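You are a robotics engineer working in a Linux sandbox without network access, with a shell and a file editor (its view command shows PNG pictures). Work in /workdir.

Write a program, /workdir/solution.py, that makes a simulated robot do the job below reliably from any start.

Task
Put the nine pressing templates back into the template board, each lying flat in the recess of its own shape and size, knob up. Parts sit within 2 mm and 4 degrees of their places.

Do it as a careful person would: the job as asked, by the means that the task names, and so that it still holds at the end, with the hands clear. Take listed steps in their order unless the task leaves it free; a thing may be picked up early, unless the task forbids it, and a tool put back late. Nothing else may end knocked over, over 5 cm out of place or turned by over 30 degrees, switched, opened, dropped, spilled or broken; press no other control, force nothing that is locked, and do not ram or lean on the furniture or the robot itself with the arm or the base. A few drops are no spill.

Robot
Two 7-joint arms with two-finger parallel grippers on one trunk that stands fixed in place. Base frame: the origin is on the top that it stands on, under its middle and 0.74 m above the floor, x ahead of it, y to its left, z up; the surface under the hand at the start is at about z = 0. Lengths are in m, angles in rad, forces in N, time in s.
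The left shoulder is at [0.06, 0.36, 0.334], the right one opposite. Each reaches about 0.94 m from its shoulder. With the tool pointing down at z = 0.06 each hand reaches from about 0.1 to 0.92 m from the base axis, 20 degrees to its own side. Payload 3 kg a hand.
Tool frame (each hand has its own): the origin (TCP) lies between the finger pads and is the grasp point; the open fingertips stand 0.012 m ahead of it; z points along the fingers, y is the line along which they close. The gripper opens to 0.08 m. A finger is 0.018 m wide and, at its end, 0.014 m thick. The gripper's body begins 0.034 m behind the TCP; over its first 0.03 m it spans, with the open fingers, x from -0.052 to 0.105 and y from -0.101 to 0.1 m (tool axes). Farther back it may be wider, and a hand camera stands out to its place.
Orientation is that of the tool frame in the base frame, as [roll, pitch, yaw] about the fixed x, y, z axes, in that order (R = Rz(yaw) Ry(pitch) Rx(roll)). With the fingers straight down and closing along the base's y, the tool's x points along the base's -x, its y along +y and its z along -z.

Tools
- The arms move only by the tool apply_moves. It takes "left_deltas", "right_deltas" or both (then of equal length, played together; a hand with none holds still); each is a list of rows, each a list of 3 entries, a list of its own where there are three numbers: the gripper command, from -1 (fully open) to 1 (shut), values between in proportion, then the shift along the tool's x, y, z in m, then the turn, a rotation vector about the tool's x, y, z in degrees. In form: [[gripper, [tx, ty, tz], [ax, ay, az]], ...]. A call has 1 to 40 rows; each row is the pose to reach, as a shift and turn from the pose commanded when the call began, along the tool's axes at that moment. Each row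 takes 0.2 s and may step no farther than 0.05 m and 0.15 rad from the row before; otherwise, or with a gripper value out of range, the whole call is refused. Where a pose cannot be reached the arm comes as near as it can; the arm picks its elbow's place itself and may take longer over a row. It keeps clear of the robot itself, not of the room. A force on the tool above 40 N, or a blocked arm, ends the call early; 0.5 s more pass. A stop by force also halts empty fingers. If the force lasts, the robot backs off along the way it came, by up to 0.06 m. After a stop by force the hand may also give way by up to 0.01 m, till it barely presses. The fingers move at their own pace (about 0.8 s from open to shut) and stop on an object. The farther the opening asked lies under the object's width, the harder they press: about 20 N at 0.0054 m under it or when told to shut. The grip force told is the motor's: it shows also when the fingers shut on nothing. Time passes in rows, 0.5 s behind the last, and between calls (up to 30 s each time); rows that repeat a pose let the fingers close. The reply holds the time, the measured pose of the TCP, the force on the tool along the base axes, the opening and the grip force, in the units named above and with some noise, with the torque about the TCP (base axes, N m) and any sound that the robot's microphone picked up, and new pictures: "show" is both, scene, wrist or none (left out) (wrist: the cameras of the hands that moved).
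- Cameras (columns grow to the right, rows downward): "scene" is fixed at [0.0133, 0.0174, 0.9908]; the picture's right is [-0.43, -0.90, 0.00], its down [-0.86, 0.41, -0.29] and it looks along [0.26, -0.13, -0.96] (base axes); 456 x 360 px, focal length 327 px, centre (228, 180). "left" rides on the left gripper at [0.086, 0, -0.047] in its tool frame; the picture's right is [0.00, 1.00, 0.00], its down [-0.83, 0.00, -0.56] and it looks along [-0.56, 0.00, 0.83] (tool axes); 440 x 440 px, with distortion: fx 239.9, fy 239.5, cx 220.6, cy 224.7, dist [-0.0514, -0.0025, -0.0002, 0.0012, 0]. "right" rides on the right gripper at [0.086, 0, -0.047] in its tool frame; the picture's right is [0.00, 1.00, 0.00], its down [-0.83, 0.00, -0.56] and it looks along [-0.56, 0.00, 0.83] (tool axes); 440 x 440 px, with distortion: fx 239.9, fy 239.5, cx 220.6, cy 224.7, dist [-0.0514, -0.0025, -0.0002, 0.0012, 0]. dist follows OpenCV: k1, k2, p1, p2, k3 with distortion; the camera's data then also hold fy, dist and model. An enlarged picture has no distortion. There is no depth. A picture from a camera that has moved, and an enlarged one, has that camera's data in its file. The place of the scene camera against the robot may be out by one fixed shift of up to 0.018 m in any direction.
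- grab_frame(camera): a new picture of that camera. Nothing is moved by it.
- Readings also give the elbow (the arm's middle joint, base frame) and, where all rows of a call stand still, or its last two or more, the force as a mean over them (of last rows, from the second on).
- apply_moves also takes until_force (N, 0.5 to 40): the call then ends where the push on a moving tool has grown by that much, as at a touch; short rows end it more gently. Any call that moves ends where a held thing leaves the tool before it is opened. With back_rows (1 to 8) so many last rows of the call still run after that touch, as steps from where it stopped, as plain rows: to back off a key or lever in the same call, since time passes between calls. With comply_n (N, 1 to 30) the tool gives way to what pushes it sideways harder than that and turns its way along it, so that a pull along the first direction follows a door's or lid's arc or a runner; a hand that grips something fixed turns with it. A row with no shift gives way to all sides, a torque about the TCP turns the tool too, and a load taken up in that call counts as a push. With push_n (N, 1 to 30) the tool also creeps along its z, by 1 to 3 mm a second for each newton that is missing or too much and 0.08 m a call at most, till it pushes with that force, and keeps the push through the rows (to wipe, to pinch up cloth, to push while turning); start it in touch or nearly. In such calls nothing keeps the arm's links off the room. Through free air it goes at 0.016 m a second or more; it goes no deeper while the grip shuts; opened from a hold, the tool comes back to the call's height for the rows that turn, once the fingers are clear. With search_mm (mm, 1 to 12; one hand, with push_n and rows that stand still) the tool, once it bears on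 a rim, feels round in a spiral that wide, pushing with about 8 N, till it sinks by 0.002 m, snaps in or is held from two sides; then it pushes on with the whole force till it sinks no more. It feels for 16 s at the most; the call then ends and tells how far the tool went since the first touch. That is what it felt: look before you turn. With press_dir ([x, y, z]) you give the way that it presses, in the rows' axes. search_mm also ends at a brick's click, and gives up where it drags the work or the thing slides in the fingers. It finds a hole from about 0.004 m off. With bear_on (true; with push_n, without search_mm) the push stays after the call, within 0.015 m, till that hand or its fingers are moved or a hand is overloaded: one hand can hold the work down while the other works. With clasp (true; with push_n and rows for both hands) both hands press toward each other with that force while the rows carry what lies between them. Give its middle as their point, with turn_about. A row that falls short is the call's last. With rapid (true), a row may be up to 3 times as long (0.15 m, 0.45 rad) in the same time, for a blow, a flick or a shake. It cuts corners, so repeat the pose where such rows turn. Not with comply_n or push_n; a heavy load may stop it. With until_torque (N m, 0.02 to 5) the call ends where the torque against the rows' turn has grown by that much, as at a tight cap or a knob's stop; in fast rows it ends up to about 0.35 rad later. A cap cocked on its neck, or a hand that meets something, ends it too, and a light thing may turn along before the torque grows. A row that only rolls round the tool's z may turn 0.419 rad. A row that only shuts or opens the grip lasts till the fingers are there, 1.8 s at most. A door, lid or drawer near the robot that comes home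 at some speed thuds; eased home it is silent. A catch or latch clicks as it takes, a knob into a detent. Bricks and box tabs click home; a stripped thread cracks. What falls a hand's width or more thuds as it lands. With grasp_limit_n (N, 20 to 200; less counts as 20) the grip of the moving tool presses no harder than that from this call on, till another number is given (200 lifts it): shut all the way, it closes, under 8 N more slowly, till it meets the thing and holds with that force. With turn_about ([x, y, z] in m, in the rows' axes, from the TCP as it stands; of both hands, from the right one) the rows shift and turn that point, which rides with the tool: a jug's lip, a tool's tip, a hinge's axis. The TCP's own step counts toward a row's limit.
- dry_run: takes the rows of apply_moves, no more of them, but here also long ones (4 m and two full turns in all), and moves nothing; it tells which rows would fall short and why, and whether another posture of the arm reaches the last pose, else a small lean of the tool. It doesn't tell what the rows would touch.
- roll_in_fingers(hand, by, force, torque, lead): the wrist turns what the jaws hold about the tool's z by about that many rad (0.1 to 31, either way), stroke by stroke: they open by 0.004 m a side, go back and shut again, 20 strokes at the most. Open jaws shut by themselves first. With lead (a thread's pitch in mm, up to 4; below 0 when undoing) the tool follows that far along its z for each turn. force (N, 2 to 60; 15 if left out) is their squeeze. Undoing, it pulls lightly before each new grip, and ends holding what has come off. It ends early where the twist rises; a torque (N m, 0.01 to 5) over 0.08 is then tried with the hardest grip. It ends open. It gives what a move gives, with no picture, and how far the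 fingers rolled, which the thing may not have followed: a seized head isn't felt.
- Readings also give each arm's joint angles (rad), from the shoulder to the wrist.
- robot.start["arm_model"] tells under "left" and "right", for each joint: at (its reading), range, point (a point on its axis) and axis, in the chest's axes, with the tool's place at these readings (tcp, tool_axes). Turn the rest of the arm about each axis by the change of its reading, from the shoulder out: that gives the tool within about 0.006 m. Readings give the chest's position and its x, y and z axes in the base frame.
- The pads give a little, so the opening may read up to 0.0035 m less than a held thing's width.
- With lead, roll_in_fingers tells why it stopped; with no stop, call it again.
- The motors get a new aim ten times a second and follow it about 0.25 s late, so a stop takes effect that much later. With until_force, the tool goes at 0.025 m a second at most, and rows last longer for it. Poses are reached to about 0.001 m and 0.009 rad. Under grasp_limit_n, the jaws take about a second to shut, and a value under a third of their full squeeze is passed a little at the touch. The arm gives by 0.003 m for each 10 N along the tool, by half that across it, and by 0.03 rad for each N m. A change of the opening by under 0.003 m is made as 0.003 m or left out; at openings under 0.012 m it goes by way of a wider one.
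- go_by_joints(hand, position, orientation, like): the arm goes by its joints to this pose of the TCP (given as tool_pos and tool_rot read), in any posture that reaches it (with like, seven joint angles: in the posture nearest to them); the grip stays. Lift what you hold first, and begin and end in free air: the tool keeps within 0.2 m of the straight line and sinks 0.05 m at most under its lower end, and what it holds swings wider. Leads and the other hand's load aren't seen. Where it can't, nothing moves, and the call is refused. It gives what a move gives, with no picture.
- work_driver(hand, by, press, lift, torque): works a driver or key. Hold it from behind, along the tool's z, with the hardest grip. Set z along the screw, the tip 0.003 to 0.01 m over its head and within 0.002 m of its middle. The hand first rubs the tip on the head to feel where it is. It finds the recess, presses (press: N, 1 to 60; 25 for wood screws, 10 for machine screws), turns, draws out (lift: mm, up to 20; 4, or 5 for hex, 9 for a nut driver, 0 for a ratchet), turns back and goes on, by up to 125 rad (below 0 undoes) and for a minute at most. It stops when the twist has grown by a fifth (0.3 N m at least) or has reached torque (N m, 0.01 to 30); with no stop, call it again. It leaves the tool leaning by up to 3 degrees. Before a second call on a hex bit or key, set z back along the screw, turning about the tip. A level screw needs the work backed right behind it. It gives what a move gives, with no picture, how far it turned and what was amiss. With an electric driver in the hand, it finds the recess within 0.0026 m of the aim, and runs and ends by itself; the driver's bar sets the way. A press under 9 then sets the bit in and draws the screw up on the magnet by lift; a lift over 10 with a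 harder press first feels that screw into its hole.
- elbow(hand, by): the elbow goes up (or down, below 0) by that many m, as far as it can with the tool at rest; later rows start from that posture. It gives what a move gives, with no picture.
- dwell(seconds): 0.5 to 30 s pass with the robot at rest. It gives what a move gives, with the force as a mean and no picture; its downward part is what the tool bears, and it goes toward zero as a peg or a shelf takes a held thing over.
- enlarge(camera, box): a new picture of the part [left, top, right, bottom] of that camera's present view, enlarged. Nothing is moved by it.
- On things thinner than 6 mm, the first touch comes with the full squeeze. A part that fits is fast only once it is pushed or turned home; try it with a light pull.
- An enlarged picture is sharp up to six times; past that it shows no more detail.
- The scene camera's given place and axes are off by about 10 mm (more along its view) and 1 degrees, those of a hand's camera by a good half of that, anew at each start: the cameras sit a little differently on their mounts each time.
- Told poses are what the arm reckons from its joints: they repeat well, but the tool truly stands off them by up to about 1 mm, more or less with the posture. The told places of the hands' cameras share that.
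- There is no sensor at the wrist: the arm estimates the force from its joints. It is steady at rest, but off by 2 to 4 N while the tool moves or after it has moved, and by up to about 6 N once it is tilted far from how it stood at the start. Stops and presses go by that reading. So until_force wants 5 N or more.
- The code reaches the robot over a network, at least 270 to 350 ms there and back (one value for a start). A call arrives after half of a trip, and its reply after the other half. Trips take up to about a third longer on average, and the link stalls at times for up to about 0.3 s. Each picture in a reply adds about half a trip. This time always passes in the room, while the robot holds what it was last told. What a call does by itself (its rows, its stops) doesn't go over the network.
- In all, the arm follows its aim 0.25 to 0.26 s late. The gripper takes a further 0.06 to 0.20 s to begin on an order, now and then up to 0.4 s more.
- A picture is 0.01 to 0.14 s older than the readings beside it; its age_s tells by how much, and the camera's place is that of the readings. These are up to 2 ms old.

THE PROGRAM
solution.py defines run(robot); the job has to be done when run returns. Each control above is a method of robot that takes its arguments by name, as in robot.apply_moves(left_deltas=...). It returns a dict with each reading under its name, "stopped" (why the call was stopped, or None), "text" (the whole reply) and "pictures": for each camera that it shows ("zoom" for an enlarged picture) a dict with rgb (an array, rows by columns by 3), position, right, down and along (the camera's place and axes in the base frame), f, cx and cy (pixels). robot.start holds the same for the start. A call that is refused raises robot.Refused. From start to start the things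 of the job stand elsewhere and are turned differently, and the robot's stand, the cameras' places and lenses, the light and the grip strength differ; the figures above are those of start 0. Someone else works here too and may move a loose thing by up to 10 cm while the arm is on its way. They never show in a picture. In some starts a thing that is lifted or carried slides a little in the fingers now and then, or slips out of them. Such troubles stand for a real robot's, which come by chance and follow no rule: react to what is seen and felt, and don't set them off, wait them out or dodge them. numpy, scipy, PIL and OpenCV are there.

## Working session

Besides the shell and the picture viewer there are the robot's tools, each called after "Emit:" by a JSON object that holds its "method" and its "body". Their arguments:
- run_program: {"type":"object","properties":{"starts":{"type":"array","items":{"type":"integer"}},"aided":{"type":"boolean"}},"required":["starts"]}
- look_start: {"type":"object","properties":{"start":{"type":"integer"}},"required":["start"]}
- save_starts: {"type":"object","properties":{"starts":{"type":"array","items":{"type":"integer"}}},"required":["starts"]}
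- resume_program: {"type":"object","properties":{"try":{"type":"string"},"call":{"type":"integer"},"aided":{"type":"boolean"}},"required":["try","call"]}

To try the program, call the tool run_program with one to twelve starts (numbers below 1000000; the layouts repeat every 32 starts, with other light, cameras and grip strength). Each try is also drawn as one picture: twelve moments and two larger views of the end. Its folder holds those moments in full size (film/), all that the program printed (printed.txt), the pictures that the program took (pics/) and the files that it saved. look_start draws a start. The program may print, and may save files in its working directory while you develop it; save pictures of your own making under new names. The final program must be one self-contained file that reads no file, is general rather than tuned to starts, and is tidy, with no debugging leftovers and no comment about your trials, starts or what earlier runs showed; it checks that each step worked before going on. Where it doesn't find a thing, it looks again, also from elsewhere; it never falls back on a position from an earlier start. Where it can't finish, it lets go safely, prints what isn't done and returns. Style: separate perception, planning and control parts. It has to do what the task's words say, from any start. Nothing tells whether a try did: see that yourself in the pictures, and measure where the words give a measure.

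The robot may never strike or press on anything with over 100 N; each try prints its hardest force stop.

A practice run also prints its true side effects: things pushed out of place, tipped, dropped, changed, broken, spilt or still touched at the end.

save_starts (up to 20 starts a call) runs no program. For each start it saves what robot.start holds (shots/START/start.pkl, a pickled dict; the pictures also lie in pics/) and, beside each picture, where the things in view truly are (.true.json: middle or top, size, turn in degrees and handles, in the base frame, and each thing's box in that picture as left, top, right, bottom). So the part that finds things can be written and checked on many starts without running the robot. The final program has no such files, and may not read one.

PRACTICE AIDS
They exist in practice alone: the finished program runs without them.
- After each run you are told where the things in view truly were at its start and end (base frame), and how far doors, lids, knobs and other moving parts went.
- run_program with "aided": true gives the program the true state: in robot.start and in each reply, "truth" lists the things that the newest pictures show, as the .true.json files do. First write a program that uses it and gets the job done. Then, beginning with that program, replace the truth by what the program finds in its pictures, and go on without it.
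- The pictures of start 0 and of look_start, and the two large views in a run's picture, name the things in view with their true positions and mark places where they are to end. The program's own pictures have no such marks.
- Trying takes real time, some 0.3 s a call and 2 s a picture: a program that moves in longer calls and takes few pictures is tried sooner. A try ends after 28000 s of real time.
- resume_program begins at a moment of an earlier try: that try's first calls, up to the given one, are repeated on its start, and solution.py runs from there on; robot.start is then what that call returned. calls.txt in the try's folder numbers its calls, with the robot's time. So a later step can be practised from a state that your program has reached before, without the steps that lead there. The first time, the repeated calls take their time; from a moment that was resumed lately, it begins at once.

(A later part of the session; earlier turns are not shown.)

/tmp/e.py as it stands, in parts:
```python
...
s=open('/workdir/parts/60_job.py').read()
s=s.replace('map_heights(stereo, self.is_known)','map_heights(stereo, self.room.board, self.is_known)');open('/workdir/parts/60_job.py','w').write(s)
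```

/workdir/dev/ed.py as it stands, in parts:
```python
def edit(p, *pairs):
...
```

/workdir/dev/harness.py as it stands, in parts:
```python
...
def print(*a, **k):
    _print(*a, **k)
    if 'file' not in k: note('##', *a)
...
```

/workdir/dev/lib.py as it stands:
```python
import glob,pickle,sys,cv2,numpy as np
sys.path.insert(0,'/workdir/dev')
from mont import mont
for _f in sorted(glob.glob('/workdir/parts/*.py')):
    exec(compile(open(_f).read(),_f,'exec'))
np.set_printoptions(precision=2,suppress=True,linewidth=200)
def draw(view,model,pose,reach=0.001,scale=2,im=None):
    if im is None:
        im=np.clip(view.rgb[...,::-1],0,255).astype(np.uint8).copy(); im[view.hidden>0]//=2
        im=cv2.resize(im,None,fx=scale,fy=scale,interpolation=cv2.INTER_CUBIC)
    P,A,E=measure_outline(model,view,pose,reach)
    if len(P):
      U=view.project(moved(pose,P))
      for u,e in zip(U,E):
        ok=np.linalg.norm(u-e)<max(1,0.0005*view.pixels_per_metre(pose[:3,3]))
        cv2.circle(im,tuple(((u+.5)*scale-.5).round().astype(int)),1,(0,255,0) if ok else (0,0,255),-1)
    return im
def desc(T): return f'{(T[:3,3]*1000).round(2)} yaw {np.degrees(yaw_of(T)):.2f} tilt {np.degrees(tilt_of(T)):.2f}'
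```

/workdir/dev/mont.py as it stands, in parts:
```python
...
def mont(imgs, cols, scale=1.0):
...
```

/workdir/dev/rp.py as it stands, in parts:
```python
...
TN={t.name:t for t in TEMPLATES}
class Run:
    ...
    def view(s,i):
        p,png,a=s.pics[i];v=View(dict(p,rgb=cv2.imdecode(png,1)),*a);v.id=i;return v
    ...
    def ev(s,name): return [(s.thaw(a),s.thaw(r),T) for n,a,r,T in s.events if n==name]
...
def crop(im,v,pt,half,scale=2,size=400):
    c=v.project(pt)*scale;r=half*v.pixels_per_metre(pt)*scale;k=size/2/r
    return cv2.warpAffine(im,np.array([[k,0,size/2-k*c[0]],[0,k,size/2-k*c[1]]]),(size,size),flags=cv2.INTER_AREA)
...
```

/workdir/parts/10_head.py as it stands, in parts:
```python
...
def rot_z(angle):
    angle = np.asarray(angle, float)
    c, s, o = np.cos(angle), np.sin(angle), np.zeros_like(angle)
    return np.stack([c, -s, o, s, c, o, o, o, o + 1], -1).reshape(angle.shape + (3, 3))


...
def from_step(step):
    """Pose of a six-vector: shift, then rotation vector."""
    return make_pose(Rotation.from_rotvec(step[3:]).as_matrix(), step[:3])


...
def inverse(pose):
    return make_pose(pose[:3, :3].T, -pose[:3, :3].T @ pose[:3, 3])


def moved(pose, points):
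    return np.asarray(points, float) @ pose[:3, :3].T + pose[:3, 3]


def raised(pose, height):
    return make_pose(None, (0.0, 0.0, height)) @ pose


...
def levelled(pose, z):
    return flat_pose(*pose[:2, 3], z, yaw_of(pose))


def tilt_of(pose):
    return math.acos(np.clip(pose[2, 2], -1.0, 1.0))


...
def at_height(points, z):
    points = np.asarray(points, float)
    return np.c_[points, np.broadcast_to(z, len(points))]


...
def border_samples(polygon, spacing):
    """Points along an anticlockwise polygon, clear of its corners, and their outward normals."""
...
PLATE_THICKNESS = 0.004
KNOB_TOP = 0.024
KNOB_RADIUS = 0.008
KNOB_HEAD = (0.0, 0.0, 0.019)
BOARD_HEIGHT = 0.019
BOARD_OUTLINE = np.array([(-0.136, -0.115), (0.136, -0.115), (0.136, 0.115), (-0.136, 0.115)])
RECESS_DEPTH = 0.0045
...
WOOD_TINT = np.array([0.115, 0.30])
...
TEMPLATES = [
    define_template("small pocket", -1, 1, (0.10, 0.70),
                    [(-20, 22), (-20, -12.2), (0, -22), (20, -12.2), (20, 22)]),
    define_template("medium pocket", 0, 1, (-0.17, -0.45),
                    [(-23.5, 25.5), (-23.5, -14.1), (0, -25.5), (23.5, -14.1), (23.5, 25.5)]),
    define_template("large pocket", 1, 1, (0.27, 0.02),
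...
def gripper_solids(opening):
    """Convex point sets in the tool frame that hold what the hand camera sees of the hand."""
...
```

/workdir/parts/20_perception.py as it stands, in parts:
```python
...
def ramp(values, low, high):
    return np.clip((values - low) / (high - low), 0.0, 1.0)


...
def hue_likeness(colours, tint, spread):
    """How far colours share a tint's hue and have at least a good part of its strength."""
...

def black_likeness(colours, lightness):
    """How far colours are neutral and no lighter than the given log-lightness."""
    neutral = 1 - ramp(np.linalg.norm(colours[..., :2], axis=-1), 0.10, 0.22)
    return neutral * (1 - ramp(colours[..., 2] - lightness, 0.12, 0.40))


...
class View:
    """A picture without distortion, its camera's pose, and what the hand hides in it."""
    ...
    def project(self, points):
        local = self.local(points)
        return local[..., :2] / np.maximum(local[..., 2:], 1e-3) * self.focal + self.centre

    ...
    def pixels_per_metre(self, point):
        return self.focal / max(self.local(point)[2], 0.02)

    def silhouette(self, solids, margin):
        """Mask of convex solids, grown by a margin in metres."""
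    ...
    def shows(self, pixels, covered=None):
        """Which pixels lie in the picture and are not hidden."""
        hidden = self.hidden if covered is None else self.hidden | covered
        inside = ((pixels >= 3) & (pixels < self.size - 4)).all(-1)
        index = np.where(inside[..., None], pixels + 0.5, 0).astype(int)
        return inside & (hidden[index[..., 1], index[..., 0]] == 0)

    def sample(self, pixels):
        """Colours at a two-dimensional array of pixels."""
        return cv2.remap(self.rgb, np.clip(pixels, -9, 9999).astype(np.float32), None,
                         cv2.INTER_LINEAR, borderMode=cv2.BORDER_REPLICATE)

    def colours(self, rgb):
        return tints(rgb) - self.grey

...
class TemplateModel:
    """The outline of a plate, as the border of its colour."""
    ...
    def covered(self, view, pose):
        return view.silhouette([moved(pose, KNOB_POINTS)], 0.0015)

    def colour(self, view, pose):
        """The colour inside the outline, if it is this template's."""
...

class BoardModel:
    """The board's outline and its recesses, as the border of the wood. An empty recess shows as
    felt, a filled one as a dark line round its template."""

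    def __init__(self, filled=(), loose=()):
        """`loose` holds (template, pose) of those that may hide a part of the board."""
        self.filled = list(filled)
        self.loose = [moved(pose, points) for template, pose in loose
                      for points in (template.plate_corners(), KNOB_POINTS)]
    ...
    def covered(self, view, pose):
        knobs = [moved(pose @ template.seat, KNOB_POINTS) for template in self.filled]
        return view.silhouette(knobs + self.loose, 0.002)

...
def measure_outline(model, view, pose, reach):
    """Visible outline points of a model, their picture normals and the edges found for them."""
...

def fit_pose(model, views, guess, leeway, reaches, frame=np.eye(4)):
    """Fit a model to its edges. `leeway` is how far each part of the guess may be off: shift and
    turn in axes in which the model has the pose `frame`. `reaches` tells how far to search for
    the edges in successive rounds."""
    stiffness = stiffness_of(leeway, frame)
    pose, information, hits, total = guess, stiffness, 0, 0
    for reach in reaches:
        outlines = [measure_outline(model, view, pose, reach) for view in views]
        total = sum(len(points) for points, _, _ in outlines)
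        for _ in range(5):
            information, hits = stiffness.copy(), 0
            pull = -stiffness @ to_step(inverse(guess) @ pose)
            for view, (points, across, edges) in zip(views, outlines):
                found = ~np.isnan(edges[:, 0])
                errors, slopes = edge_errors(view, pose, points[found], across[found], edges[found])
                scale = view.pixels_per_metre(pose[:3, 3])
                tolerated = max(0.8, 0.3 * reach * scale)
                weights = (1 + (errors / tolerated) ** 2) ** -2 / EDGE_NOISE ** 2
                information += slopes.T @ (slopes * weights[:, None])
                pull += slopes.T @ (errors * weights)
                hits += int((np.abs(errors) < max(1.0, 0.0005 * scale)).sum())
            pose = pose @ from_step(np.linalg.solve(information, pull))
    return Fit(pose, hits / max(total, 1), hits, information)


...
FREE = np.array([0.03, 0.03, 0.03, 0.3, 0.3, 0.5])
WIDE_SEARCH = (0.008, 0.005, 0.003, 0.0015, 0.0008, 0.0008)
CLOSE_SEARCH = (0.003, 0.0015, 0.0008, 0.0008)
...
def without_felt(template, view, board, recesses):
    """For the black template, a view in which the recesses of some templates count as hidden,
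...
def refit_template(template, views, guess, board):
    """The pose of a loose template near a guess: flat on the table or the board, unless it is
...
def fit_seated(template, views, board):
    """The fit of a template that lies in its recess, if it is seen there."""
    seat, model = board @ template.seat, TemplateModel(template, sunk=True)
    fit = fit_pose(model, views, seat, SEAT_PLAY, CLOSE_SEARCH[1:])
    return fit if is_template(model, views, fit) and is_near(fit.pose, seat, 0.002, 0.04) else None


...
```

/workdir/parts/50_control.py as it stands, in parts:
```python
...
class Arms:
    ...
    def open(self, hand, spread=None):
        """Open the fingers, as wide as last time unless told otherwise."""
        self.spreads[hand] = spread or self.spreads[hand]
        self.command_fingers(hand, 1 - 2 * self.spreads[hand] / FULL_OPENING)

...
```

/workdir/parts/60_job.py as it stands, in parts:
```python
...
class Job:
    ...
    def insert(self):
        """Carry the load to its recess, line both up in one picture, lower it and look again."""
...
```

```bash
cd /workdir/dev && cat > e62.py <<'E'
from rp import *
R=Run('29_2')
for (t,v,b),r,T in R.ev('is_seated'):
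    if v.id not in (31,88,89,92): continue
    seat=b@t.seat
    P,N=border_samples(t.outline,0.0015)
    for d in (0.002,0.0025,0.003):
        px=v.project(moved(seat,at_height(P+d*N,RECESS_DEPTH)))
        px=px[v.shows(px,TemplateModel(t).covered(v,seat))]
        c=v.colours(v.sample(px[None])[0])
        print(v.id,d,len(c),np.percentile(c[:,2],[0,5,10,20,60,100]),np.percentile(hue_likeness(c,WOOD_TINT,0.2),[0,5,10,20,60]))
E
python3 e62.py
```

```text
31 0.002 121 [4.24 4.3  4.38 4.48 4.69 4.95] [0.99 0.99 0.99 0.99 1.  ]
31 0.0025 123 [4.52 4.56 4.66 4.79 4.87 5.  ] [0.98 0.99 0.99 1.   1.  ]
31 0.003 125 [4.55 4.58 4.69 4.82 4.89 5.07] [0.99 0.99 1.   1.   1.  ]
88 0.002 118 [3.81 3.98 4.02 4.05 4.41 4.81] [0.   0.   0.19 0.29 0.99]
88 0.0025 118 [3.97 4.01 4.03 4.08 4.64 4.9 ] [0.53 0.66 0.78 0.95 0.99]
88 0.003 118 [4.13 4.19 4.25 4.36 4.71 5.  ] [0.97 0.98 0.98 0.99 1.  ]
89 0.002 119 [4.06 4.07 4.08 4.11 4.37 4.68] [0.   0.   0.   0.28 0.99]
89 0.0025 120 [4.07 4.09 4.1  4.12 4.79 4.92] [0.   0.   0.   0.88 0.99]
89 0.003 121 [4.08 4.1  4.13 4.29 4.83 4.94] [0.   0.   0.   0.97 1.  ]
92 0.002 118 [3.77 3.92 3.99 4.01 4.35 4.72] [0.   0.   0.19 0.35 0.99]
92 0.0025 119 [3.95 3.97 4.   4.05 4.58 4.85] [0.37 0.65 0.78 0.95 0.99]
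92 0.003 119 [4.08 4.15 4.24 4.33 4.66 4.95] [0.97 0.97 0.98 0.98 1.  ]
```

```bash
cd /workdir/dev && cat > e63.py <<'E'
from rp import *
cuff=TN['cuff']
S=pickle.load(open('/tmp/cuffS.pkl','rb'))
import os
if not os.path.exists('/tmp/cuffV.pkl'):
    Rs={};V=[]
    for rn,n,good,r,tilt,vs,b,c in S:
        if rn not in Rs: Rs={rn:Run(rn)}
        out=[]
        for i,p,g in vs:
            v=Rs[rn].view(i);v.pose,v.grey=p,g
            v.hidden=v.silhouette([moved(v.tool,q) for q in gripper_solids(v.opening)],0.0012)
            out.append((Rs[rn].pics[i],p,g,np.packbits(v.hidden),i))
        V.append(out)
    pickle.dump(V,open('/tmp/cuffV.pkl','wb'))
V=pickle.load(open('/tmp/cuffV.pkl','rb'))
def views(k):
    o=[]
    for (p,png,a),pose,g,h,i in V[k]:
        v=View(dict(p,rgb=cv2.imdecode(png,1)),*a);v.pose,v.grey=pose,g;v.hidden=np.unpackbits(h)[:v.hidden.size].reshape(v.hidden.shape);v.id=i;o.append(v)
    return o
def rim(t,v,b,d,sp):
    seat=b@t.seat
    P,N=border_samples(t.outline,0.0015)
    px=v.project(moved(seat,at_height(P+d*N,RECESS_DEPTH)))
    px=px[v.shows(px,TemplateModel(t).covered(v,seat))]
    c=v.colours(v.sample(px[None])[0])
    return (hue_likeness(c,WOOD_TINT,sp)<0.5).mean()
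if __name__=='__main__':
  ds=(0.0015,0.00175,0.002,0.0025)
  X=np.array([[max(rim(cuff,v,s[6],d,0.2) for v in vs) for d in ds] for s,vs in ((s,views(k)) for k,s in enumerate(S))])
  good=np.array([s[2] for s in S]);said=np.array([s[3] for s in S]);close=np.array([s[1]=='is_seated' for s in S])
  for j,d in enumerate(ds):
    for nm,m in (('close',close),('far',~close)):
        print(d,nm,'good',np.percentile(X[m&good,j],[50,90,95,99,100]),'bad',np.percentile(X[m&~good,j],[0,5,10,25,50]),'FP',X[m&~good&said,j])
E
python3 e63.py
```

```text
0.0015 close good [0.   0.   0.   0.14 0.31] bad [0.03 0.11 0.13 0.18 0.26] FP [0.19 0.15 0.16 0.51 0.5  0.49]
0.0015 far good [0.   0.   0.   0.22 0.22] bad [0.12 0.16 0.17 0.18 0.18] FP [0.18]
0.00175 close good [0.  0.  0.  0.  0.1] bad [0.   0.02 0.12 0.14 0.23] FP [0.18 0.14 0.14 0.47 0.5  0.46]
0.00175 far good [0.   0.   0.   0.04 0.13] bad [0.12 0.12 0.12 0.17 0.18] FP [0.18]
0.002 close good [0. 0. 0. 0. 0.] bad [0.   0.   0.07 0.12 0.2 ] FP [0.18 0.12 0.12 0.33 0.33 0.3 ]
0.002 far good [0.   0.   0.   0.01 0.05] bad [0.08 0.09 0.11 0.16 0.18] FP [0.18]
0.0025 close good [0. 0. 0. 0. 0.] bad [0.   0.   0.   0.07 0.16] FP [0.18 0.04 0.03 0.   0.19 0.03]
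0.0025 far good [0. 0. 0. 0. 0.] bad [0.   0.02 0.05 0.12 0.17] FP [0.18]
```

```bash
cd /workdir && awk '/\[6[3-9][0-9]s|\[[7-9][0-9][0-9]s|\[1[0-9][0-9][0-9]s/' runs/029_start2002/notes.txt | grep -v "sight_board\|plan_route\|REFUSED\|clues\|search cuff None" | cut -c1-170 | head -70; echo; awk '/\[[7-9][0-9][0-9]s/' runs/029_start197/notes.txt | grep -v "sight_board\|plan_route\|REFUSED" | cut -c1-170 | head -70
```

```text
[633s c394 p91] refit_template cuff sup 0.70 n87 [316.9 -74.5  35.5] y-87.6 t14.4 TRUE [324. -76.  28.] y-87.0 t9 (0.1s)
[635s c396 p92] CYCLE check says False truly False
[635s c396 p92] plan cuff 1.3 right flip 0 lean 0.25 spot None (1.8s)
[644s c399 p93] refit_template cuff None (0.2s)
[647s c401 p94] ## cuff: it isn't seen where it was
[654s c404 p95] search cuff [326.4 -77.3  19.2] y-87.8 t0.1 0.82 (2.8s)
[661s c407 p96] search cuff [323.1 -76.8  17.2] y-87.5 t0.3 0.63 (3.5s)
[661s c407 p96] refit_template cuff None (0.1s)
[677s c416 p99] fit_fallen cuff 4 views None (0.6s)
[677s c416 p99] examine cuff at [ 0.33 -0.08  0.02] -> None TRUE [324. -76.  28.] y-87.0 t9 (26.6s)
[704s c430 p103] fit_fallen cuff 4 views None (1.2s)
[704s c430 p103] examine cuff at [ 0.53 -0.09  0.02] -> None TRUE [324. -76.  28.] y-87.0 t9 (25.9s)
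[712s c434 p104] search cuff [326.2 -75.2  17.7] y-87.5 t0.1 0.77 (2.0s)
[730s c446 p108] fit_fallen cuff 4 views None (0.4s)
[730s c446 p108] examine cuff at [ 0.28 -0.42  0.02] -> None TRUE [324. -76.  28.] y-87.0 t9 (20.4s)
[755s c461 p112] fit_fallen cuff 4 views None (1.9s)
[755s c461 p112] examine cuff at [0.53 0.04 0.02] -> None TRUE [324. -76.  28.] y-87.0 t9 (32.0s)
[763s c464 p113] search cuff [326.4 -74.9  16.3] y-87.5 t0.2 0.75 (2.6s)
[784s c476 p117] fit_fallen cuff 4 views None (1.1s)
[784s c476 p117] examine cuff at [ 0.23 -0.01  0.02] -> None TRUE [324. -76.  28.] y-87.0 t9 (23.3s)
[806s c489 p121] fit_fallen cuff 4 views None (1.4s)
[806s c489 p121] examine cuff at [0.48 0.19 0.02] -> None TRUE [324. -76.  28.] y-87.0 t9 (24.3s)
[814s c493 p122] search cuff [326.4 -75.   18.5] y92.4 t0.7 0.74 (3.0s)
[838s c503 p123] ## on the way to a viewpoint: no route was found
[862s c515 p126] fit_fallen cuff 4 views None (0.6s)
[862s c515 p126] examine cuff at [0.07 0.26 0.02] -> None TRUE [324. -76.  28.] y-87.0 t9 (52.9s)
[878s c526 p127] ## on the way to a viewpoint: no route was found
[885s c528 p127] ## on the way to a viewpoint: no route was found
[885s c528 p127] ## on the way to a viewpoint: no route was found
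[907s c539 p129] fit_fallen cuff 3 views None (0.4s)
[907s c539 p129] examine cuff at [0.01 0.05 0.02] -> None TRUE [324. -76.  28.] y-87.0 t9 (51.6s)
[912s c542 p130] search cuff [327.1 -75.4  17.6] y-87.5 t0.8 0.79 (2.4s)
[938s c557 p134] fit_fallen cuff 4 views None (0.5s)
[938s c557 p134] examine cuff at [0.57 0.1  0.02] -> None TRUE [324. -76.  28.] y-87.0 t9 (28.4s)
[957s c569 p138] fit_fallen cuff 4 views None (1.4s)
[957s c569 p138] examine cuff at [0.53 0.32 0.02] -> None TRUE [324. -76.  28.] y-87.0 t9 (20.6s)
[968s c574 p139] search cuff [326.3 -78.3  17.8] y-87.4 t0.8 0.77 (2.1s)
[986s c586 p143] fit_fallen cuff 4 views None (1.4s)
[986s c586 p143] examine cuff at [ 0.31 -0.31  0.02] -> None TRUE [324. -76.  28.] y-87.0 t9 (20.5s)
[1000s c593 p145] posture off [ 0.12  0.06 -0.26  2.54 -0.24  0.91 -1.4 ] [-0.21 -0.01  0.2   0.   -0.01  0.    0.01]
[1006s c598 p147] fit_fallen cuff 4 views None (1.2s)
[1006s c598 p147] examine cuff at [ 0.39 -0.43  0.02] -> None TRUE [324. -76.  28.] y-87.0 t9 (24.4s)
[1012s c601 p148] search cuff [326.3 -74.4  16.1] y-87.2 t0.3 0.86 (2.3s)
[1028s c607 p149] posture off [ 0.05  0.11 -0.48  2.65 -0.21 -0.14 -2.22] [-0.02 -0.    0.06  0.    0.2  -0.01 -0.16]
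[1049s c619 p152] fit_fallen cuff 4 views None (2.1s)
[1049s c619 p152] examine cuff at [ 0.59 -0.57  0.02] -> None TRUE [324. -76.  28.] y-87.0 t9 (43.5s)
[1078s c635 p156] fit_fallen cuff 4 views None (1.8s)
[1078s c635 p156] examine cuff at [ 0.56 -0.53  0.02] -> None TRUE [324. -76.  28.] y-87.0 t9 (35.3s)
[1088s c639 p157] search cuff [321.1 -77.   18.1] y-87.1 t0.2 0.73 (2.5s)
[1094s c642 p158] examine cuff at [ 0.45 -0.02  0.02] -> None TRUE [324. -76.  28.] y-87.0 t9 (7.4s)
[1112s c654 p162] fit_fallen cuff 4 views None (2.0s)
[1112s c654 p162] examine cuff at [ 0.09 -0.27  0.02] -> None TRUE [324. -76.  28.] y-87.0 t9 (20.8s)
[1118s c657 p163] search cuff [326.8 -77.6  18. ] y-87.5 t0.0 0.87 (3.4s)
[1125s c660 p164] examine cuff at [ 0.41 -0.02  0.02] -> None TRUE [324. -76.  28.] y-87.0 t9 (8.3s)
[1137s c665 p165] examine cuff at [ 0.53 -0.41  0.02] -> None TRUE [324. -76.  28.] y-87.0 t9 (9.9s)
[1144s c669 p166] search cuff [323.3 -74.5  18.5] y-96.1 t0.5 0.69 (2.8s)
[1169s c682 p170] fit_fallen cuff 4 views None (0.5s)
[1169s c682 p170] search cuff [325.5 -77.2  23.6] y-87.7 t0.4 0.59 (0.8s)
[1169s c682 p170] refit_template cuff sup 0.63 n219 [326.7 -76.1  17.9] y-87.4 t8.9 TRUE [324. -76.  28.] y-87.0 t9 (0.2s)
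[1169s c682 p170] examine cuff at [ 0.31 -0.01  0.02] -> [326.7 -76.1  17.9] y-87.4 t8.9 TRUE [324. -76.  28.] y-87.0 t9 (27.0s)
[1169s c682 p170] plan cuff 0.7 right flip 0 lean 0.00 spot None (0.4s)
[1177s c686 p171] is_seated cuff False sup 0.58 n66 [ 0.3 -1.  -0. ] [-0.  0. -0.] tilt 0.8 TRUE [324. -76.  28.] y-87.0 t9 (0.0s)
[1177s c686 p171] refit_template cuff sup 0.76 n87 [320.5 -78.5  23.8] y-90.7 t12.8 TRUE [324. -76.  28.] y-87.0 t9 (0.1s)
[1180s c688 p172] search cuff [320.8 -78.1  20.7] y-87.1 t0.1 0.68 (5.0s)
[1180s c688 p172] refit_template cuff sup 0.80 n90 [318.3 -79.4  26.2] y-90.6 t9.7 TRUE [324. -76.  28.] y-87.0 t9 (0.1s)
[1180s c688 p172] ## cuff: it doesn't lie where it was seen before
[1180s c688 p172] plan cuff 0.4 right flip 0 lean 0.00 spot None (0.6s)
[1188s c689 p172] posture off [ 0.92  0.   -0.05  2.76 -0.43  0.41 -0.3 ] [ 0.29  0.   -0.28  0.    0.01 -0.   -0.01]
[1190s c691 p173] refit_template cuff None (0.1s)
[1192s c693 p174] search cuff [326.1 -78.1  20.1] y-87.3 t0.6 0.57 (2.6s)

[704s c433 p97] search_moved_board [349.5 -97.4  18.8] y-86.9 t0.3 (0.5s)
[704s c433 p97] fit_seated cuff None TRUE [272. -16.  30.] y-90.0 t11 (0.0s)
[709s c436 p98] is_seated cuff False sup 0.18 n21 [ 0.2 -0.6 -0.2] [-0.  -0.   0.4] tilt 1.9 TRUE [272. -16.  30.] y-90.0 t11 (0.0s)
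[709s c436 p98] refit_template cuff None (0.1s)
[711s c438 p99] search cuff [276.1 -16.4  18. ] y-88.1 t0.2 0.59 (2.6s)
[711s c438 p99] refit_template cuff None (0.1s)
[711s c438 p99] ## cuff: it isn't seen where it was
[711s c438 p99] CYCLE check says False truly False
[718s c441 p100] search cuff [274.4 -17.   18.2] y90.1 t0.0 0.74 (3.2s)
[718s c441 p100] clues cuff [[0.274, -0.017, 0.018], [0.283, -0.023, 0.019], [0.483, 0.016, 0.019], [0.113, -0.287, 0.019], [0.519, 0.098, 0.019], [0.4, 0.271, 0.019]] TR
[724s c444 p101] search cuff [273.6 -15.8  24.7] y-90.0 t0.1 0.64 (3.5s)
[724s c444 p101] refit_template cuff None (0.1s)
[741s c453 p104] fit_fallen cuff 4 views sup 0.91 n156 [274.6 -16.8  19.7] y-90.2 t11.0 (2.3s)
[741s c453 p104] search cuff None None (2.0s)
[741s c453 p104] examine cuff at [ 0.27 -0.02  0.02] -> [274.6 -16.8  19.7] y-90.2 t11.0 TRUE [272. -16.  30.] y-90.0 t11 (33.5s)
[741s c453 p104] plan cuff 0.5 right flip 0 lean 0.00 spot None (0.6s)
[752s c457 p105] is_seated cuff False sup 0.47 n54 [-0.  -0.7 -0.4] [ 0.  -0.   0.2] tilt 0.7 TRUE [272. -16.  30.] y-90.0 t11 (0.0s)
[752s c457 p105] refit_template cuff sup 0.82 n95 [269.9 -16.1  23.4] y-87.8 t18.1 TRUE [272. -16.  30.] y-90.0 t11 (0.1s)
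[754s c459 p106] search cuff [271.2 -17.1  18.3] y-86.6 t0.1 0.59 (5.0s)
[754s c459 p106] refit_template cuff sup 0.86 n103 [273.2 -17.1  19.7] y-87.8 t25.2 TRUE [272. -16.  30.] y-90.0 t11 (0.1s)
[754s c459 p106] ## cuff: it doesn't lie where it was seen before
[754s c459 p106] plan cuff 1.2 right flip 0 lean 0.00 spot None (1.5s)
[767s c462 p107] refit_template cuff None (0.1s)
[769s c464 p108] search cuff [273.6 -17.3  19.7] y-90.0 t0.1 0.77 (3.7s)
[769s c464 p108] refit_template cuff sup 0.76 n99 [273.6 -17.3  19.4] y-90.1 t0.0 TRUE [272. -16.  30.] y-90.0 t11 (0.1s)
[769s c464 p108] ## cuff: it doesn't lie where it was seen before
[769s c464 p108] plan cuff 0.4 right flip 0 lean 0.00 spot None (0.4s)
[779s c467 p109] is_seated cuff False sup 0.52 n60 [-0.7 -1.3 -0.2] [ 0. -0.  0.] tilt 0.8 TRUE [272. -16.  30.] y-90.0 t11 (0.0s)
[779s c467 p109] refit_template cuff sup 0.75 n94 [265.5 -11.7  32.6] y-85.1 t16.9 TRUE [272. -16.  30.] y-90.0 t11 (0.1s)
[782s c469 p110] search cuff [270.9 -12.3  26.1] y91.6 t0.8 0.57 (4.0s)
[782s c469 p110] refit_template cuff sup 0.69 n85 [265.6 -11.8  32.4] y95.0 t16.5 TRUE [272. -16.  30.] y-90.0 t11 (0.1s)
[782s c469 p110] ## cuff: it doesn't lie where it was seen before
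[782s c469 p110] plan cuff 1.2 right flip 0 lean 0.25 spot None (1.2s)
[791s c472 p111] refit_template cuff None (0.1s)
[793s c474 p112] search cuff [270.7 -16.8  17.6] y-86.2 t0.2 0.62 (4.0s)
[793s c474 p112] refit_template cuff sup 0.77 n91 [267.6 -17.6  26. ] y-93.2 t19.2 TRUE [272. -16.  30.] y-90.0 t11 (0.1s)
[793s c474 p112] ## cuff: it doesn't lie where it was seen before
[793s c474 p112] plan cuff 0.5 right flip 0 lean 0.00 spot None (0.4s)
[804s c477 p113] refit_template cuff sup 0.75 n86 [275.1 -11.5  29.4] y-87.6 t14.0 TRUE [272. -16.  30.] y-90.0 t11 (0.1s)
[806s c479 p114] search cuff [273.3 -20.1  16.5] y-90.2 t0.2 0.67 (3.9s)
[806s c479 p114] refit_template cuff sup 0.74 n86 [274.9 -16.2  22.5] y-90.4 t8.8 TRUE [272. -16.  30.] y-90.0 t11 (0.1s)
[806s c479 p114] ## cuff: it doesn't lie where it was seen before
[806s c479 p114] plan cuff 0.8 right flip 0 lean 0.00 spot None (0.4s)
[814s c482 p115] refit_template cuff sup 0.75 n86 [275.9 -11.2  33.2] y-91.3 t14.3 TRUE [272. -16.  30.] y-90.0 t11 (0.1s)
[815s c484 p116] search cuff [273.3 -20.3  16.3] y-90.2 t0.2 0.65 (3.5s)
[815s c484 p116] refit_template cuff sup 0.75 n89 [274.7 -17.   21.5] y-90.3 t8.4 TRUE [272. -16.  30.] y-90.0 t11 (0.1s)
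[825s c488 p116] ## cuff: the fingers didn't close on it
[829s c490 p116] plan cuff 1.1 right flip 0 lean 0.25 spot None (1.3s)
[836s c493 p117] refit_template cuff sup 0.63 n73 [271.9 -13.2  14.8] y-88.6 t0.0 TRUE [271. -14.  26.] y-86.0 t0 (0.1s)
[838s c495 p118] search cuff [268.2 -15.1  21.5] y-84.9 t0.1 0.9 (3.6s)
[838s c495 p118] refit_template cuff sup 0.83 n96 [268.6 -14.9  20.2] y-84.7 t0.0 TRUE [271. -14.  26.] y-86.0 t0 (0.1s)
[838s c495 p118] ## cuff: it doesn't lie where it was seen before
[838s c495 p118] plan cuff 0.4 right flip 0 lean 0.00 spot None (0.4s)
[846s c498 p119] is_seated cuff True sup 0.99 n113 [ 0.1 -0.3  0.3] [ 0.  -0.   0.3] tilt 0.2 TRUE [271. -14.  26.] y-86.0 t0 (0.0s)
[846s c498 p119] ## cuff: in its recess
[846s c498 p119] CYCLE end True truly True
[849s c499 p119] ## Not done: small pocket, medium pocket, large pocket, red collar, round pocket, green collar, placket, flap
```

```bash
cd /workdir && sed -n 318,348p parts/60_job.py; cat parts/25_fallen.py
```

```text
            raise Setback(f"the {hand} hand's camera doesn't see enough of the board")
        self.cameras.mounts[hand], self.room.board = calibrate_mount(sightings)

    # -- looking --

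    def board_model(self, extra=()):
        return BoardModel(self.seated, list(self.loose.items()) + list(extra))

    def note_loose(self, template, pose):
        self.loose[template] = pose
        self.room.clear_round(pose[:3, 3])

    def search(self, template, views, grid):
        """The best fit of a template lying flat on the table or on the board, if there is one."""
        on_board = Grid.around(self.room.board[:2, 3], 0.2, grid.cell)
        fits = (search_template(template, views, grid, 0.0)
                + search_template(template, views, on_board, BOARD_HEIGHT - 0.002))
        taken = [self.seat(other)[:2, 3] for other in self.seated]
        return best_fit(fit for fit in fits if self.room.may_hold(fit.pose[:3, 3])
                        and all(math.dist(fit.pose[:2, 3], place) > 0.015 for place in taken))

    def search_closely(self, template, views, place, reach):
        fit = self.search(template, views, Grid.around(place, reach, 0.0015))
        return fit and refit_template(template, views, fit.pose, self.room.board)

    def was_clear(self, place):
        """Whether the survey saw nothing but bare table or the board at a place."""
        around = self.table_grid.index(place[:2] + circle(0.015, 6)).T
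        return (over_board(self.room.board, place, 0.04)
                or ndimage.map_coordinates(self.bare, around, order=0).any())



# ---------------------------------------------------------------------------
# Perception: a template that has fallen and may lie in any way
# ---------------------------------------------------------------------------

PALETTE = np.array([template.tint for template in TEMPLATES] + [WOOD_TINT])
ANY_TURNS = Rotation.random(8000, 0).as_matrix()
CONTRASTS = (0.65, 0.5)

Patch = namedtuple("Patch", "number place area")


def colour_patches(template, view, near, contrast):
    """A picture's patches of a template's colour, numbered from 1. `near` sets the scale.
    Pieces that hang together by way of a hidden part of that colour count as one."""
    colours, scale = view.colours(view.rgb), view.pixels_per_metre(near)
    nearest = cdist(colours[..., :2].reshape(-1, 2), PALETTE).argmin(1).reshape(view.hidden.shape)
    mask = ((nearest == TEMPLATES.index(template))
            & (plate_evidence(template, colours, 1 / scale, contrast) > 0.3))
    mask = cv2.morphologyEx(mask.astype(np.uint8), cv2.MORPH_OPEN, disc(1 + int(0.001 * scale)))
    return ndimage.label(mask)[0] * (view.hidden == 0)


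def likely_patches(patches, view):
    """The patches of a size that a plate may have."""
    found = []
    for number in np.flatnonzero(np.bincount(patches.ravel())[1:] >= 20) + 1:
        pixels = np.argwhere(patches == number)[:, ::-1]
        ray = view.rays(pixels.mean(0))
        place = view.position + ray * (BOARD_HEIGHT - view.position[2]) / min(ray[2], -0.1)
        scale = view.pixels_per_metre(place)
        if len(pixels) > 1.2e-4 * scale ** 2 and np.ptp(pixels, axis=0).max() < 0.12 * scale:
            found.append(Patch(number, place, len(pixels) / scale ** 2))
    return found


def plate_mask(template, view, point, contrast):
    """The pixels of a plate that lies at about a point; None if there are none."""
    patches = colour_patches(template, view, point, contrast)
    options = [(area * (0.06 - math.dist(place, point)), number)
               for number, place, area in likely_patches(patches, view)]
    return patches == max(options)[1] if options and max(options)[0] > 0 else None


def bounding_planes(view, mask):
    """Planes (outward normal, offset) through the camera that touch what a mask shows."""
    pixels, directions = np.argwhere(mask)[:, ::-1], circle(1.0, 20)
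    tips = pixels[(pixels @ directions.T).argmax(0)] + 0.5 * directions
    normals = np.c_[directions, ((view.centre - tips) * directions).sum(1) / view.focal]
    normals = normals @ view.pose[:3, :3].T / np.linalg.norm(normals, axis=1, keepdims=True)
    return np.c_[normals, normals @ view.position][view.shows(tips + 4 * directions)]


def agreement(template, pose, sightings):
    """The share that a plate and the masks of some (view, mask) have in common."""
    common, covered = 0, 1
    for view, mask in sightings:
        plate = view.silhouette([moved(pose, template.plate_corners())], 0.0) > view.hidden
        if TemplateModel.face_seen(view, pose):
            plate &= view.silhouette([moved(pose, KNOB_POINTS)], 0.0) == 0
        common, covered = common + (plate & mask).sum(), covered + (plate | mask).sum()
    return common / covered


def knob_vote(model, view, pose):
    """1 if a view shows something pale where the knob should be, -1 if not, 0 if it can't."""
    in_front = [] if model.face_seen(view, pose) else [moved(pose, model.template.plate_corners())]
    head = view.median_colour(moved(pose, at_height(circle(0.003), KNOB_HEAD[2])),
                              view.silhouette(in_front, 0.001))
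    plate = model.colour(view, pose)
    if head is None or plate is None:
        return 0
    lighter_by = 0.3 if model.template.is_black else -0.4
    return 1 if np.linalg.norm(head[:2]) < 0.2 and head[2] > plate[2] + lighter_by else -1


def silhouette_poses(template, sightings):
    """Different poses in which a plate may fill the masks of some (view, mask)."""
    planes = np.concatenate([bounding_planes(view, mask) for view, mask in sightings])
    normals, offsets, corners = planes[:, :3], planes[:, 3], template.plate_corners()

    def misfits(step, guess):
        return offsets - (moved(guess @ from_step(step), corners) @ normals.T).max(0)

    room = offsets - reduce(np.maximum, (ANY_TURNS @ corner @ normals.T for corner in corners))
    places = room @ np.linalg.pinv(normals).T
    errors = np.abs(room - places @ normals.T).mean(1)
    for _ in range(12 if len(planes) > 12 else 0):
        guess = make_pose(ANY_TURNS[errors.argmin()], places[errors.argmin()])
        errors[np.einsum("nij,ij->n", ANY_TURNS, guess[:3, :3]) > 1 + 2 * math.cos(0.45)] = np.inf
        solution = least_squares(misfits, np.zeros(6), args=(guess,), loss="soft_l1", f_scale=5e-4,
                                 x_scale=(1, 1, 1, 40, 40, 40), gtol=None, max_nfev=30)
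        yield guess @ from_step(solution.x)


def fit_fallen(template, views, point):
    """The fit of a template that lies in any way at about a point, in views from all sides."""
    model, bulk = TemplateModel(template), np.r_[template.plate_corners(), KNOB_POINTS]
    options = []
    for contrast in CONTRASTS if template.is_black else CONTRASTS[:1]:
        masks = [plate_mask(template, view, point, contrast) for view in views]
        sightings = [(view, mask) for view, mask in zip(views, masks) if mask is not None]
        for guess in silhouette_poses(template, sightings) if len(sightings) > 1 else ():
            if agreement(template, guess, sightings) < 0.25:
                continue
            fit = fit_pose(model, views, guess, FREE, WIDE_SEARCH)
            if fit.support > 0.53 and -0.003 < moved(fit.pose, bulk)[:, 2].min() < 0.07:
                knob = np.mean([knob_vote(model, view, fit.pose) for view in views])
                needs_a_prop = 0.9 < tilt_of(fit.pose) < np.pi / 2
                options.append((fit.support + agreement(template, fit.pose, sightings)
                                + 0.3 * knob - 0.15 * needs_a_prop, fit))
    return max(options, key=lambda option: option[0])[1] if options else None
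```

```bash
cd /workdir/dev && cat > e64.py <<'E'
from e63 import *
class KnobModel:
    """The knob's head and stem, as the border of something pale."""
    def __init__(s, plate_l):
        s.l=plate_l; s.shading=np.zeros(1)
    def outline(s, view, pose):
        eye=moved(inverse(pose),view.position); a=math.atan2(eye[1],eye[0])
        ang=a+np.r_[np.linspace(1.6,4.68,15),np.linspace(-1.57,1.57,13)]
        n=np.c_[np.cos(ang),np.sin(ang)]
        r=np.r_[[RT]*15,[RB]*13]; z=np.r_[[ZT]*15,[PLATE_THICKNESS]*13]
        p=at_height(n*r[:,None],z); s.shading=np.zeros(len(p))
        return p,n,p
    def covered(s,view,pose): return np.zeros_like(view.hidden)
    def likeness(s,view,pose):
        return lambda c:(1-ramp(np.linalg.norm(c[...,:2],axis=-1),0.12,0.22))*ramp(c[...,2]-s.l,0.1,0.4)
RT,RB,ZT=0.0077,0.007,0.0237
if __name__=='__main__':
  ims=[];E=[]
  for k,s in enumerate(S):
    if s[1]=='is_seated' and s[2]:
        v=views(k)[0];seat=s[6]@cuff.seat
        f=fit_seated(cuff,[v],s[6])
        if f is None or f.support<0.85: continue
        col=TemplateModel(cuff).colour(v,f.pose); m=KnobModel(col[2])
        P,A,Ed=measure_outline(m,v,f.pose,0.002)
        if len(P)==28: E.append(((Ed-v.project(moved(f.pose,P)))*A).sum(1)/v.pixels_per_metre(seat[:3,3])*1000)
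        if len(ims)<6 and k%9==0: ims.append(crop(draw(v,m,f.pose,0.002,scale=3),v,seat[:3,3],0.03,3,400))
  E=np.array(E);print(len(E));print(np.nanmedian(E,0));print(np.nanstd(E,0));print(np.isnan(E).mean(0))
  cv2.imwrite('../view/a.png',mont(ims,3))
E
python3 e64.py
```

```text
94
[ 0.05 -0.25 -0.48 -0.59 -0.67 -0.72 -0.7  -0.69 -0.68 -0.65 -0.6  -0.53 -0.39 -0.19  0.07 -0.37 -0.43 -0.42 -0.43 -0.41 -0.4  -0.39 -0.4  -0.45 -0.44 -0.5  -0.5  -0.38]
[0.42 0.35 0.2  0.18 0.16 0.15 0.14 0.14 0.14 0.15 0.16 0.19 0.21 0.23 0.33 0.42 0.14 0.11 0.11 0.1  0.1  0.11 0.1  0.1  0.1  0.1  0.18 0.46]
[0.02 0.   0.   0.   0.   0.   0.   0.   0.   0.   0.   0.   0.   0.   0.   0.2  0.22 0.22 0.22 0.23 0.23 0.26 0.24 0.32 0.29 0.28 0.28 0.29]
```

View /workdir/view/a.png

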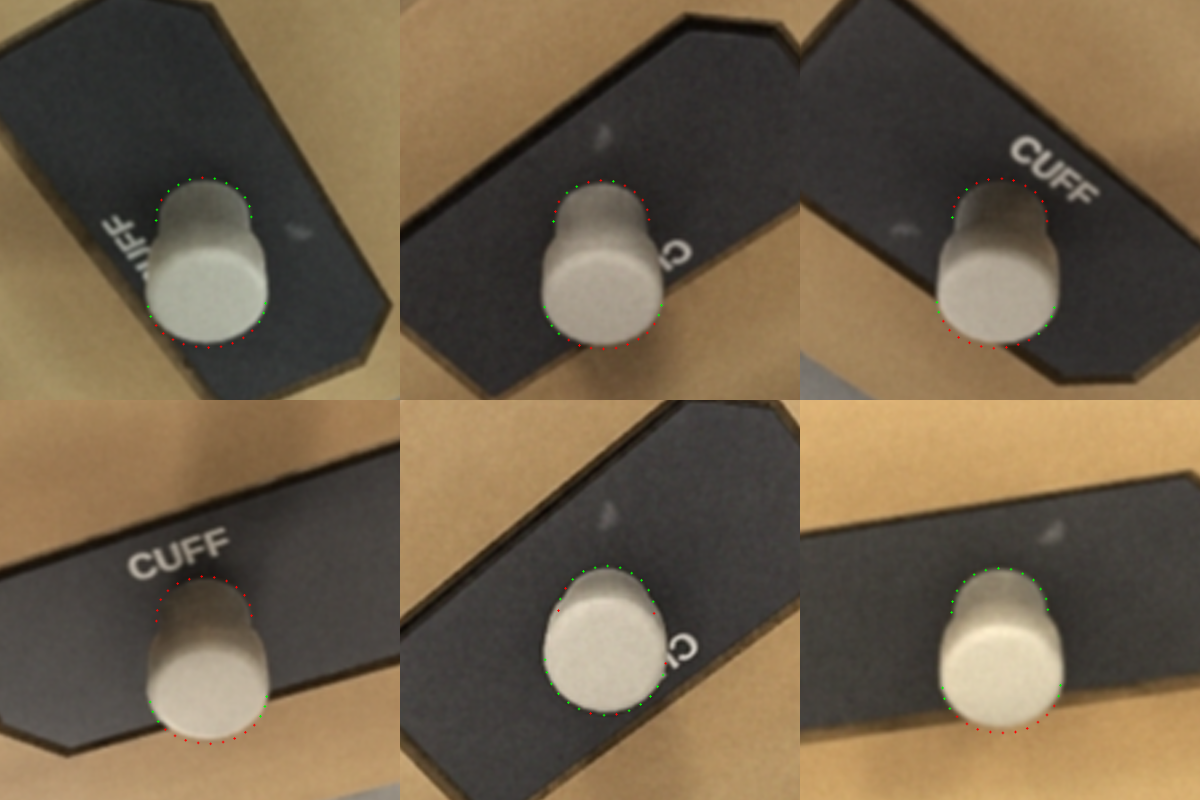

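```bash
cd /workdir && python3 - <<'E'
import sys; sys.path.insert(0,'dev')
from ed import edit
edit('parts/20_perception.py',
('''class BoardModel:''','''class KnobModel:
    """The far edge of an upright knob's top and the near edge of its foot, as the border of
    something pale."""
    ARC = np.linspace(-1.3, 1.3, 14)

    def __init__(self, plate):
        self.plate, self.shading = plate, np.zeros(2 * len(self.ARC))

    def outline(self, view, pose):
        eye = moved(inverse(pose), view.position)
        facing = rot_z(math.atan2(eye[1], eye[0]) + self.ARC)[:, :2, 0]
        points = np.r_[at_height(-(KNOB_RADIUS - 0.0003) * facing, KNOB_TOP - 0.0016),
                       at_height(STEM_RADIUS * facing, PLATE_THICKNESS)]
        return points, np.r_[-facing, facing], points

    def covered(self, view, pose):
        return None

    def likeness(self, view, pose):
        plate = self.plate.colour(view, pose)
        lightness = 4.2 if plate is None else plate[2]
        return lambda colours: neutrality(colours) * ramp(colours[..., 2] - lightness, 0.1, 0.4)


class BoardModel:'''),
('''def black_likeness(colours, lightness):
    """How far colours are neutral and no lighter than the given log-lightness."""
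    neutral = 1 - ramp(np.linalg.norm(colours[..., :2], axis=-1), 0.10, 0.22)
    return neutral * (1''','''def neutrality(colours):
    return 1 - ramp(np.linalg.norm(colours[..., :2], axis=-1), 0.10, 0.22)


def black_likeness(colours, lightness):
    """How far colours are neutral and no lighter than the given log-lightness."""
    return neutrality(colours) * (1'''),
('''def fit_pose(model, views, guess, leeway, reaches, frame=np.eye(4)):''','''def fit_pose(model, views, guess, leeway, reaches, frame=np.eye(4), also=()):'''),
('''    the edges in successive rounds."""''','''    the edges in successive rounds; `also` holds models of further parts of the same thing."""'''),
('''        outlines = [measure_outline(model, view, pose, reach) for view in views]
        total = sum(len(points) for points, _, _ in outlines)
''','''        outlines = [(view, *measure_outline(part, view, pose, reach))
                    for view in views for part in (model, *also)]
        total = sum(len(points) for _, points, _, _ in outlines)
'''),
('''for view, (points, across, edges) in zip(views, outlines):''','''for view, points, across, edges in outlines:'''))
edit('parts/10_head.py',('KNOB_RADIUS = 0.008\n','KNOB_RADIUS = 0.008\nSTEM_RADIUS = 0.0066\n'))
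E
cd dev; cat > e65.py <<'E'
from e63 import *
model=TemplateModel(cuff);knob=[KnobModel(model)]
rng=np.random.default_rng(0)
LEAN=np.array([0.005,0.005,0.002,0.15,0.15,0.1])
def variants(v,b,g):
    plain=[without_felt(cuff,v,b,set(TEMPLATES)-{cuff})]
    o={}
    o['now']=refit_template(cuff,[v],g,b)
    o['free+k']=fit_pose(model,plain,g,FREE,WIDE_SEARCH,also=knob)
    o['lean']=fit_pose(model,plain,raised(levelled(g,b[2,3]),-0.0015),LEAN,WIDE_SEARCH[1:])
    o['lean+k']=fit_pose(model,plain,raised(levelled(g,b[2,3]),-0.0015),LEAN,WIDE_SEARCH[1:],also=knob)
    kf=fit_pose(knob[0],plain,raised(levelled(g,b[2,3]),-0.0015),(0.005,0.005,0.001,0.12,0.12,0.01),WIDE_SEARCH)
    o['knob']=kf
    o['knob,lean+k']=fit_pose(model,plain,kf.pose,(0.002,0.002,0.0015,0.08,0.08,0.1),CLOSE_SEARCH,also=knob)
    return o
E={}
for k,s in enumerate(S):
    if s[1]=='is_seated' and not s[2]:
        v=views(k)[0];b=s[6];g=b@cuff.seat@from_step(np.r_[rng.normal(0,0.0015,2),0,0,0,rng.normal(0,0.02)])
        for n,f in variants(v,b,g).items():
            if f is None: E.setdefault(n,[]).append([np.nan]*4);continue
            e=(moved(f.pose,(0,0,0.012))-s[7])*1000
            E.setdefault(n,[]).append([np.linalg.norm(e[:2]),abs(e[2]),abs(np.degrees(tilt_of(f.pose))-(s[4] or 0)),f.support])
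for n,e in E.items():
    e=np.array(e);print(f'{n:12s}','none',np.isnan(e[:,0]).sum(),'xy',np.nanpercentile(e[:,0],[50,90,100]),'z',np.nanpercentile(e[:,1],[50,90,100]),'tilt',np.nanpercentile(e[:,2],[50,90,100]),'sup',np.nanpercentile(e[:,3],[0,10,50]))
E
python3 e65.py
```

```text
now          none 4 xy [ 3.42  6.93 11.  ] z [ 4.87  9.56 16.65] tilt [ 2.98  6.42 13.97] sup [0.6  0.71 0.84]
free+k       none 0 xy [ 2.98  7.36 11.02] z [ 5.01 10.62 16.47] tilt [ 1.81  5.1  11.18] sup [0.52 0.63 0.72]
lean         none 0 xy [2.19 5.06 8.22] z [2.43 3.58 5.27] tilt [ 3.33  7.98 13.8 ] sup [0.24 0.58 0.77]
lean+k       none 0 xy [1.53 4.99 7.44] z [2.75 4.23 6.95] tilt [ 1.9   5.83 13.26] sup [0.32 0.54 0.7 ]
knob         none 0 xy [1.22 2.05 5.75] z [0.53 1.04 1.95] tilt [0.88 2.18 6.55] sup [0.25 0.75 1.  ]
knob,lean+k  none 0 xy [0.71 1.15 3.79] z [1.64 2.28 3.83] tilt [0.49 1.4  3.83] sup [0.51 0.67 0.79]
```

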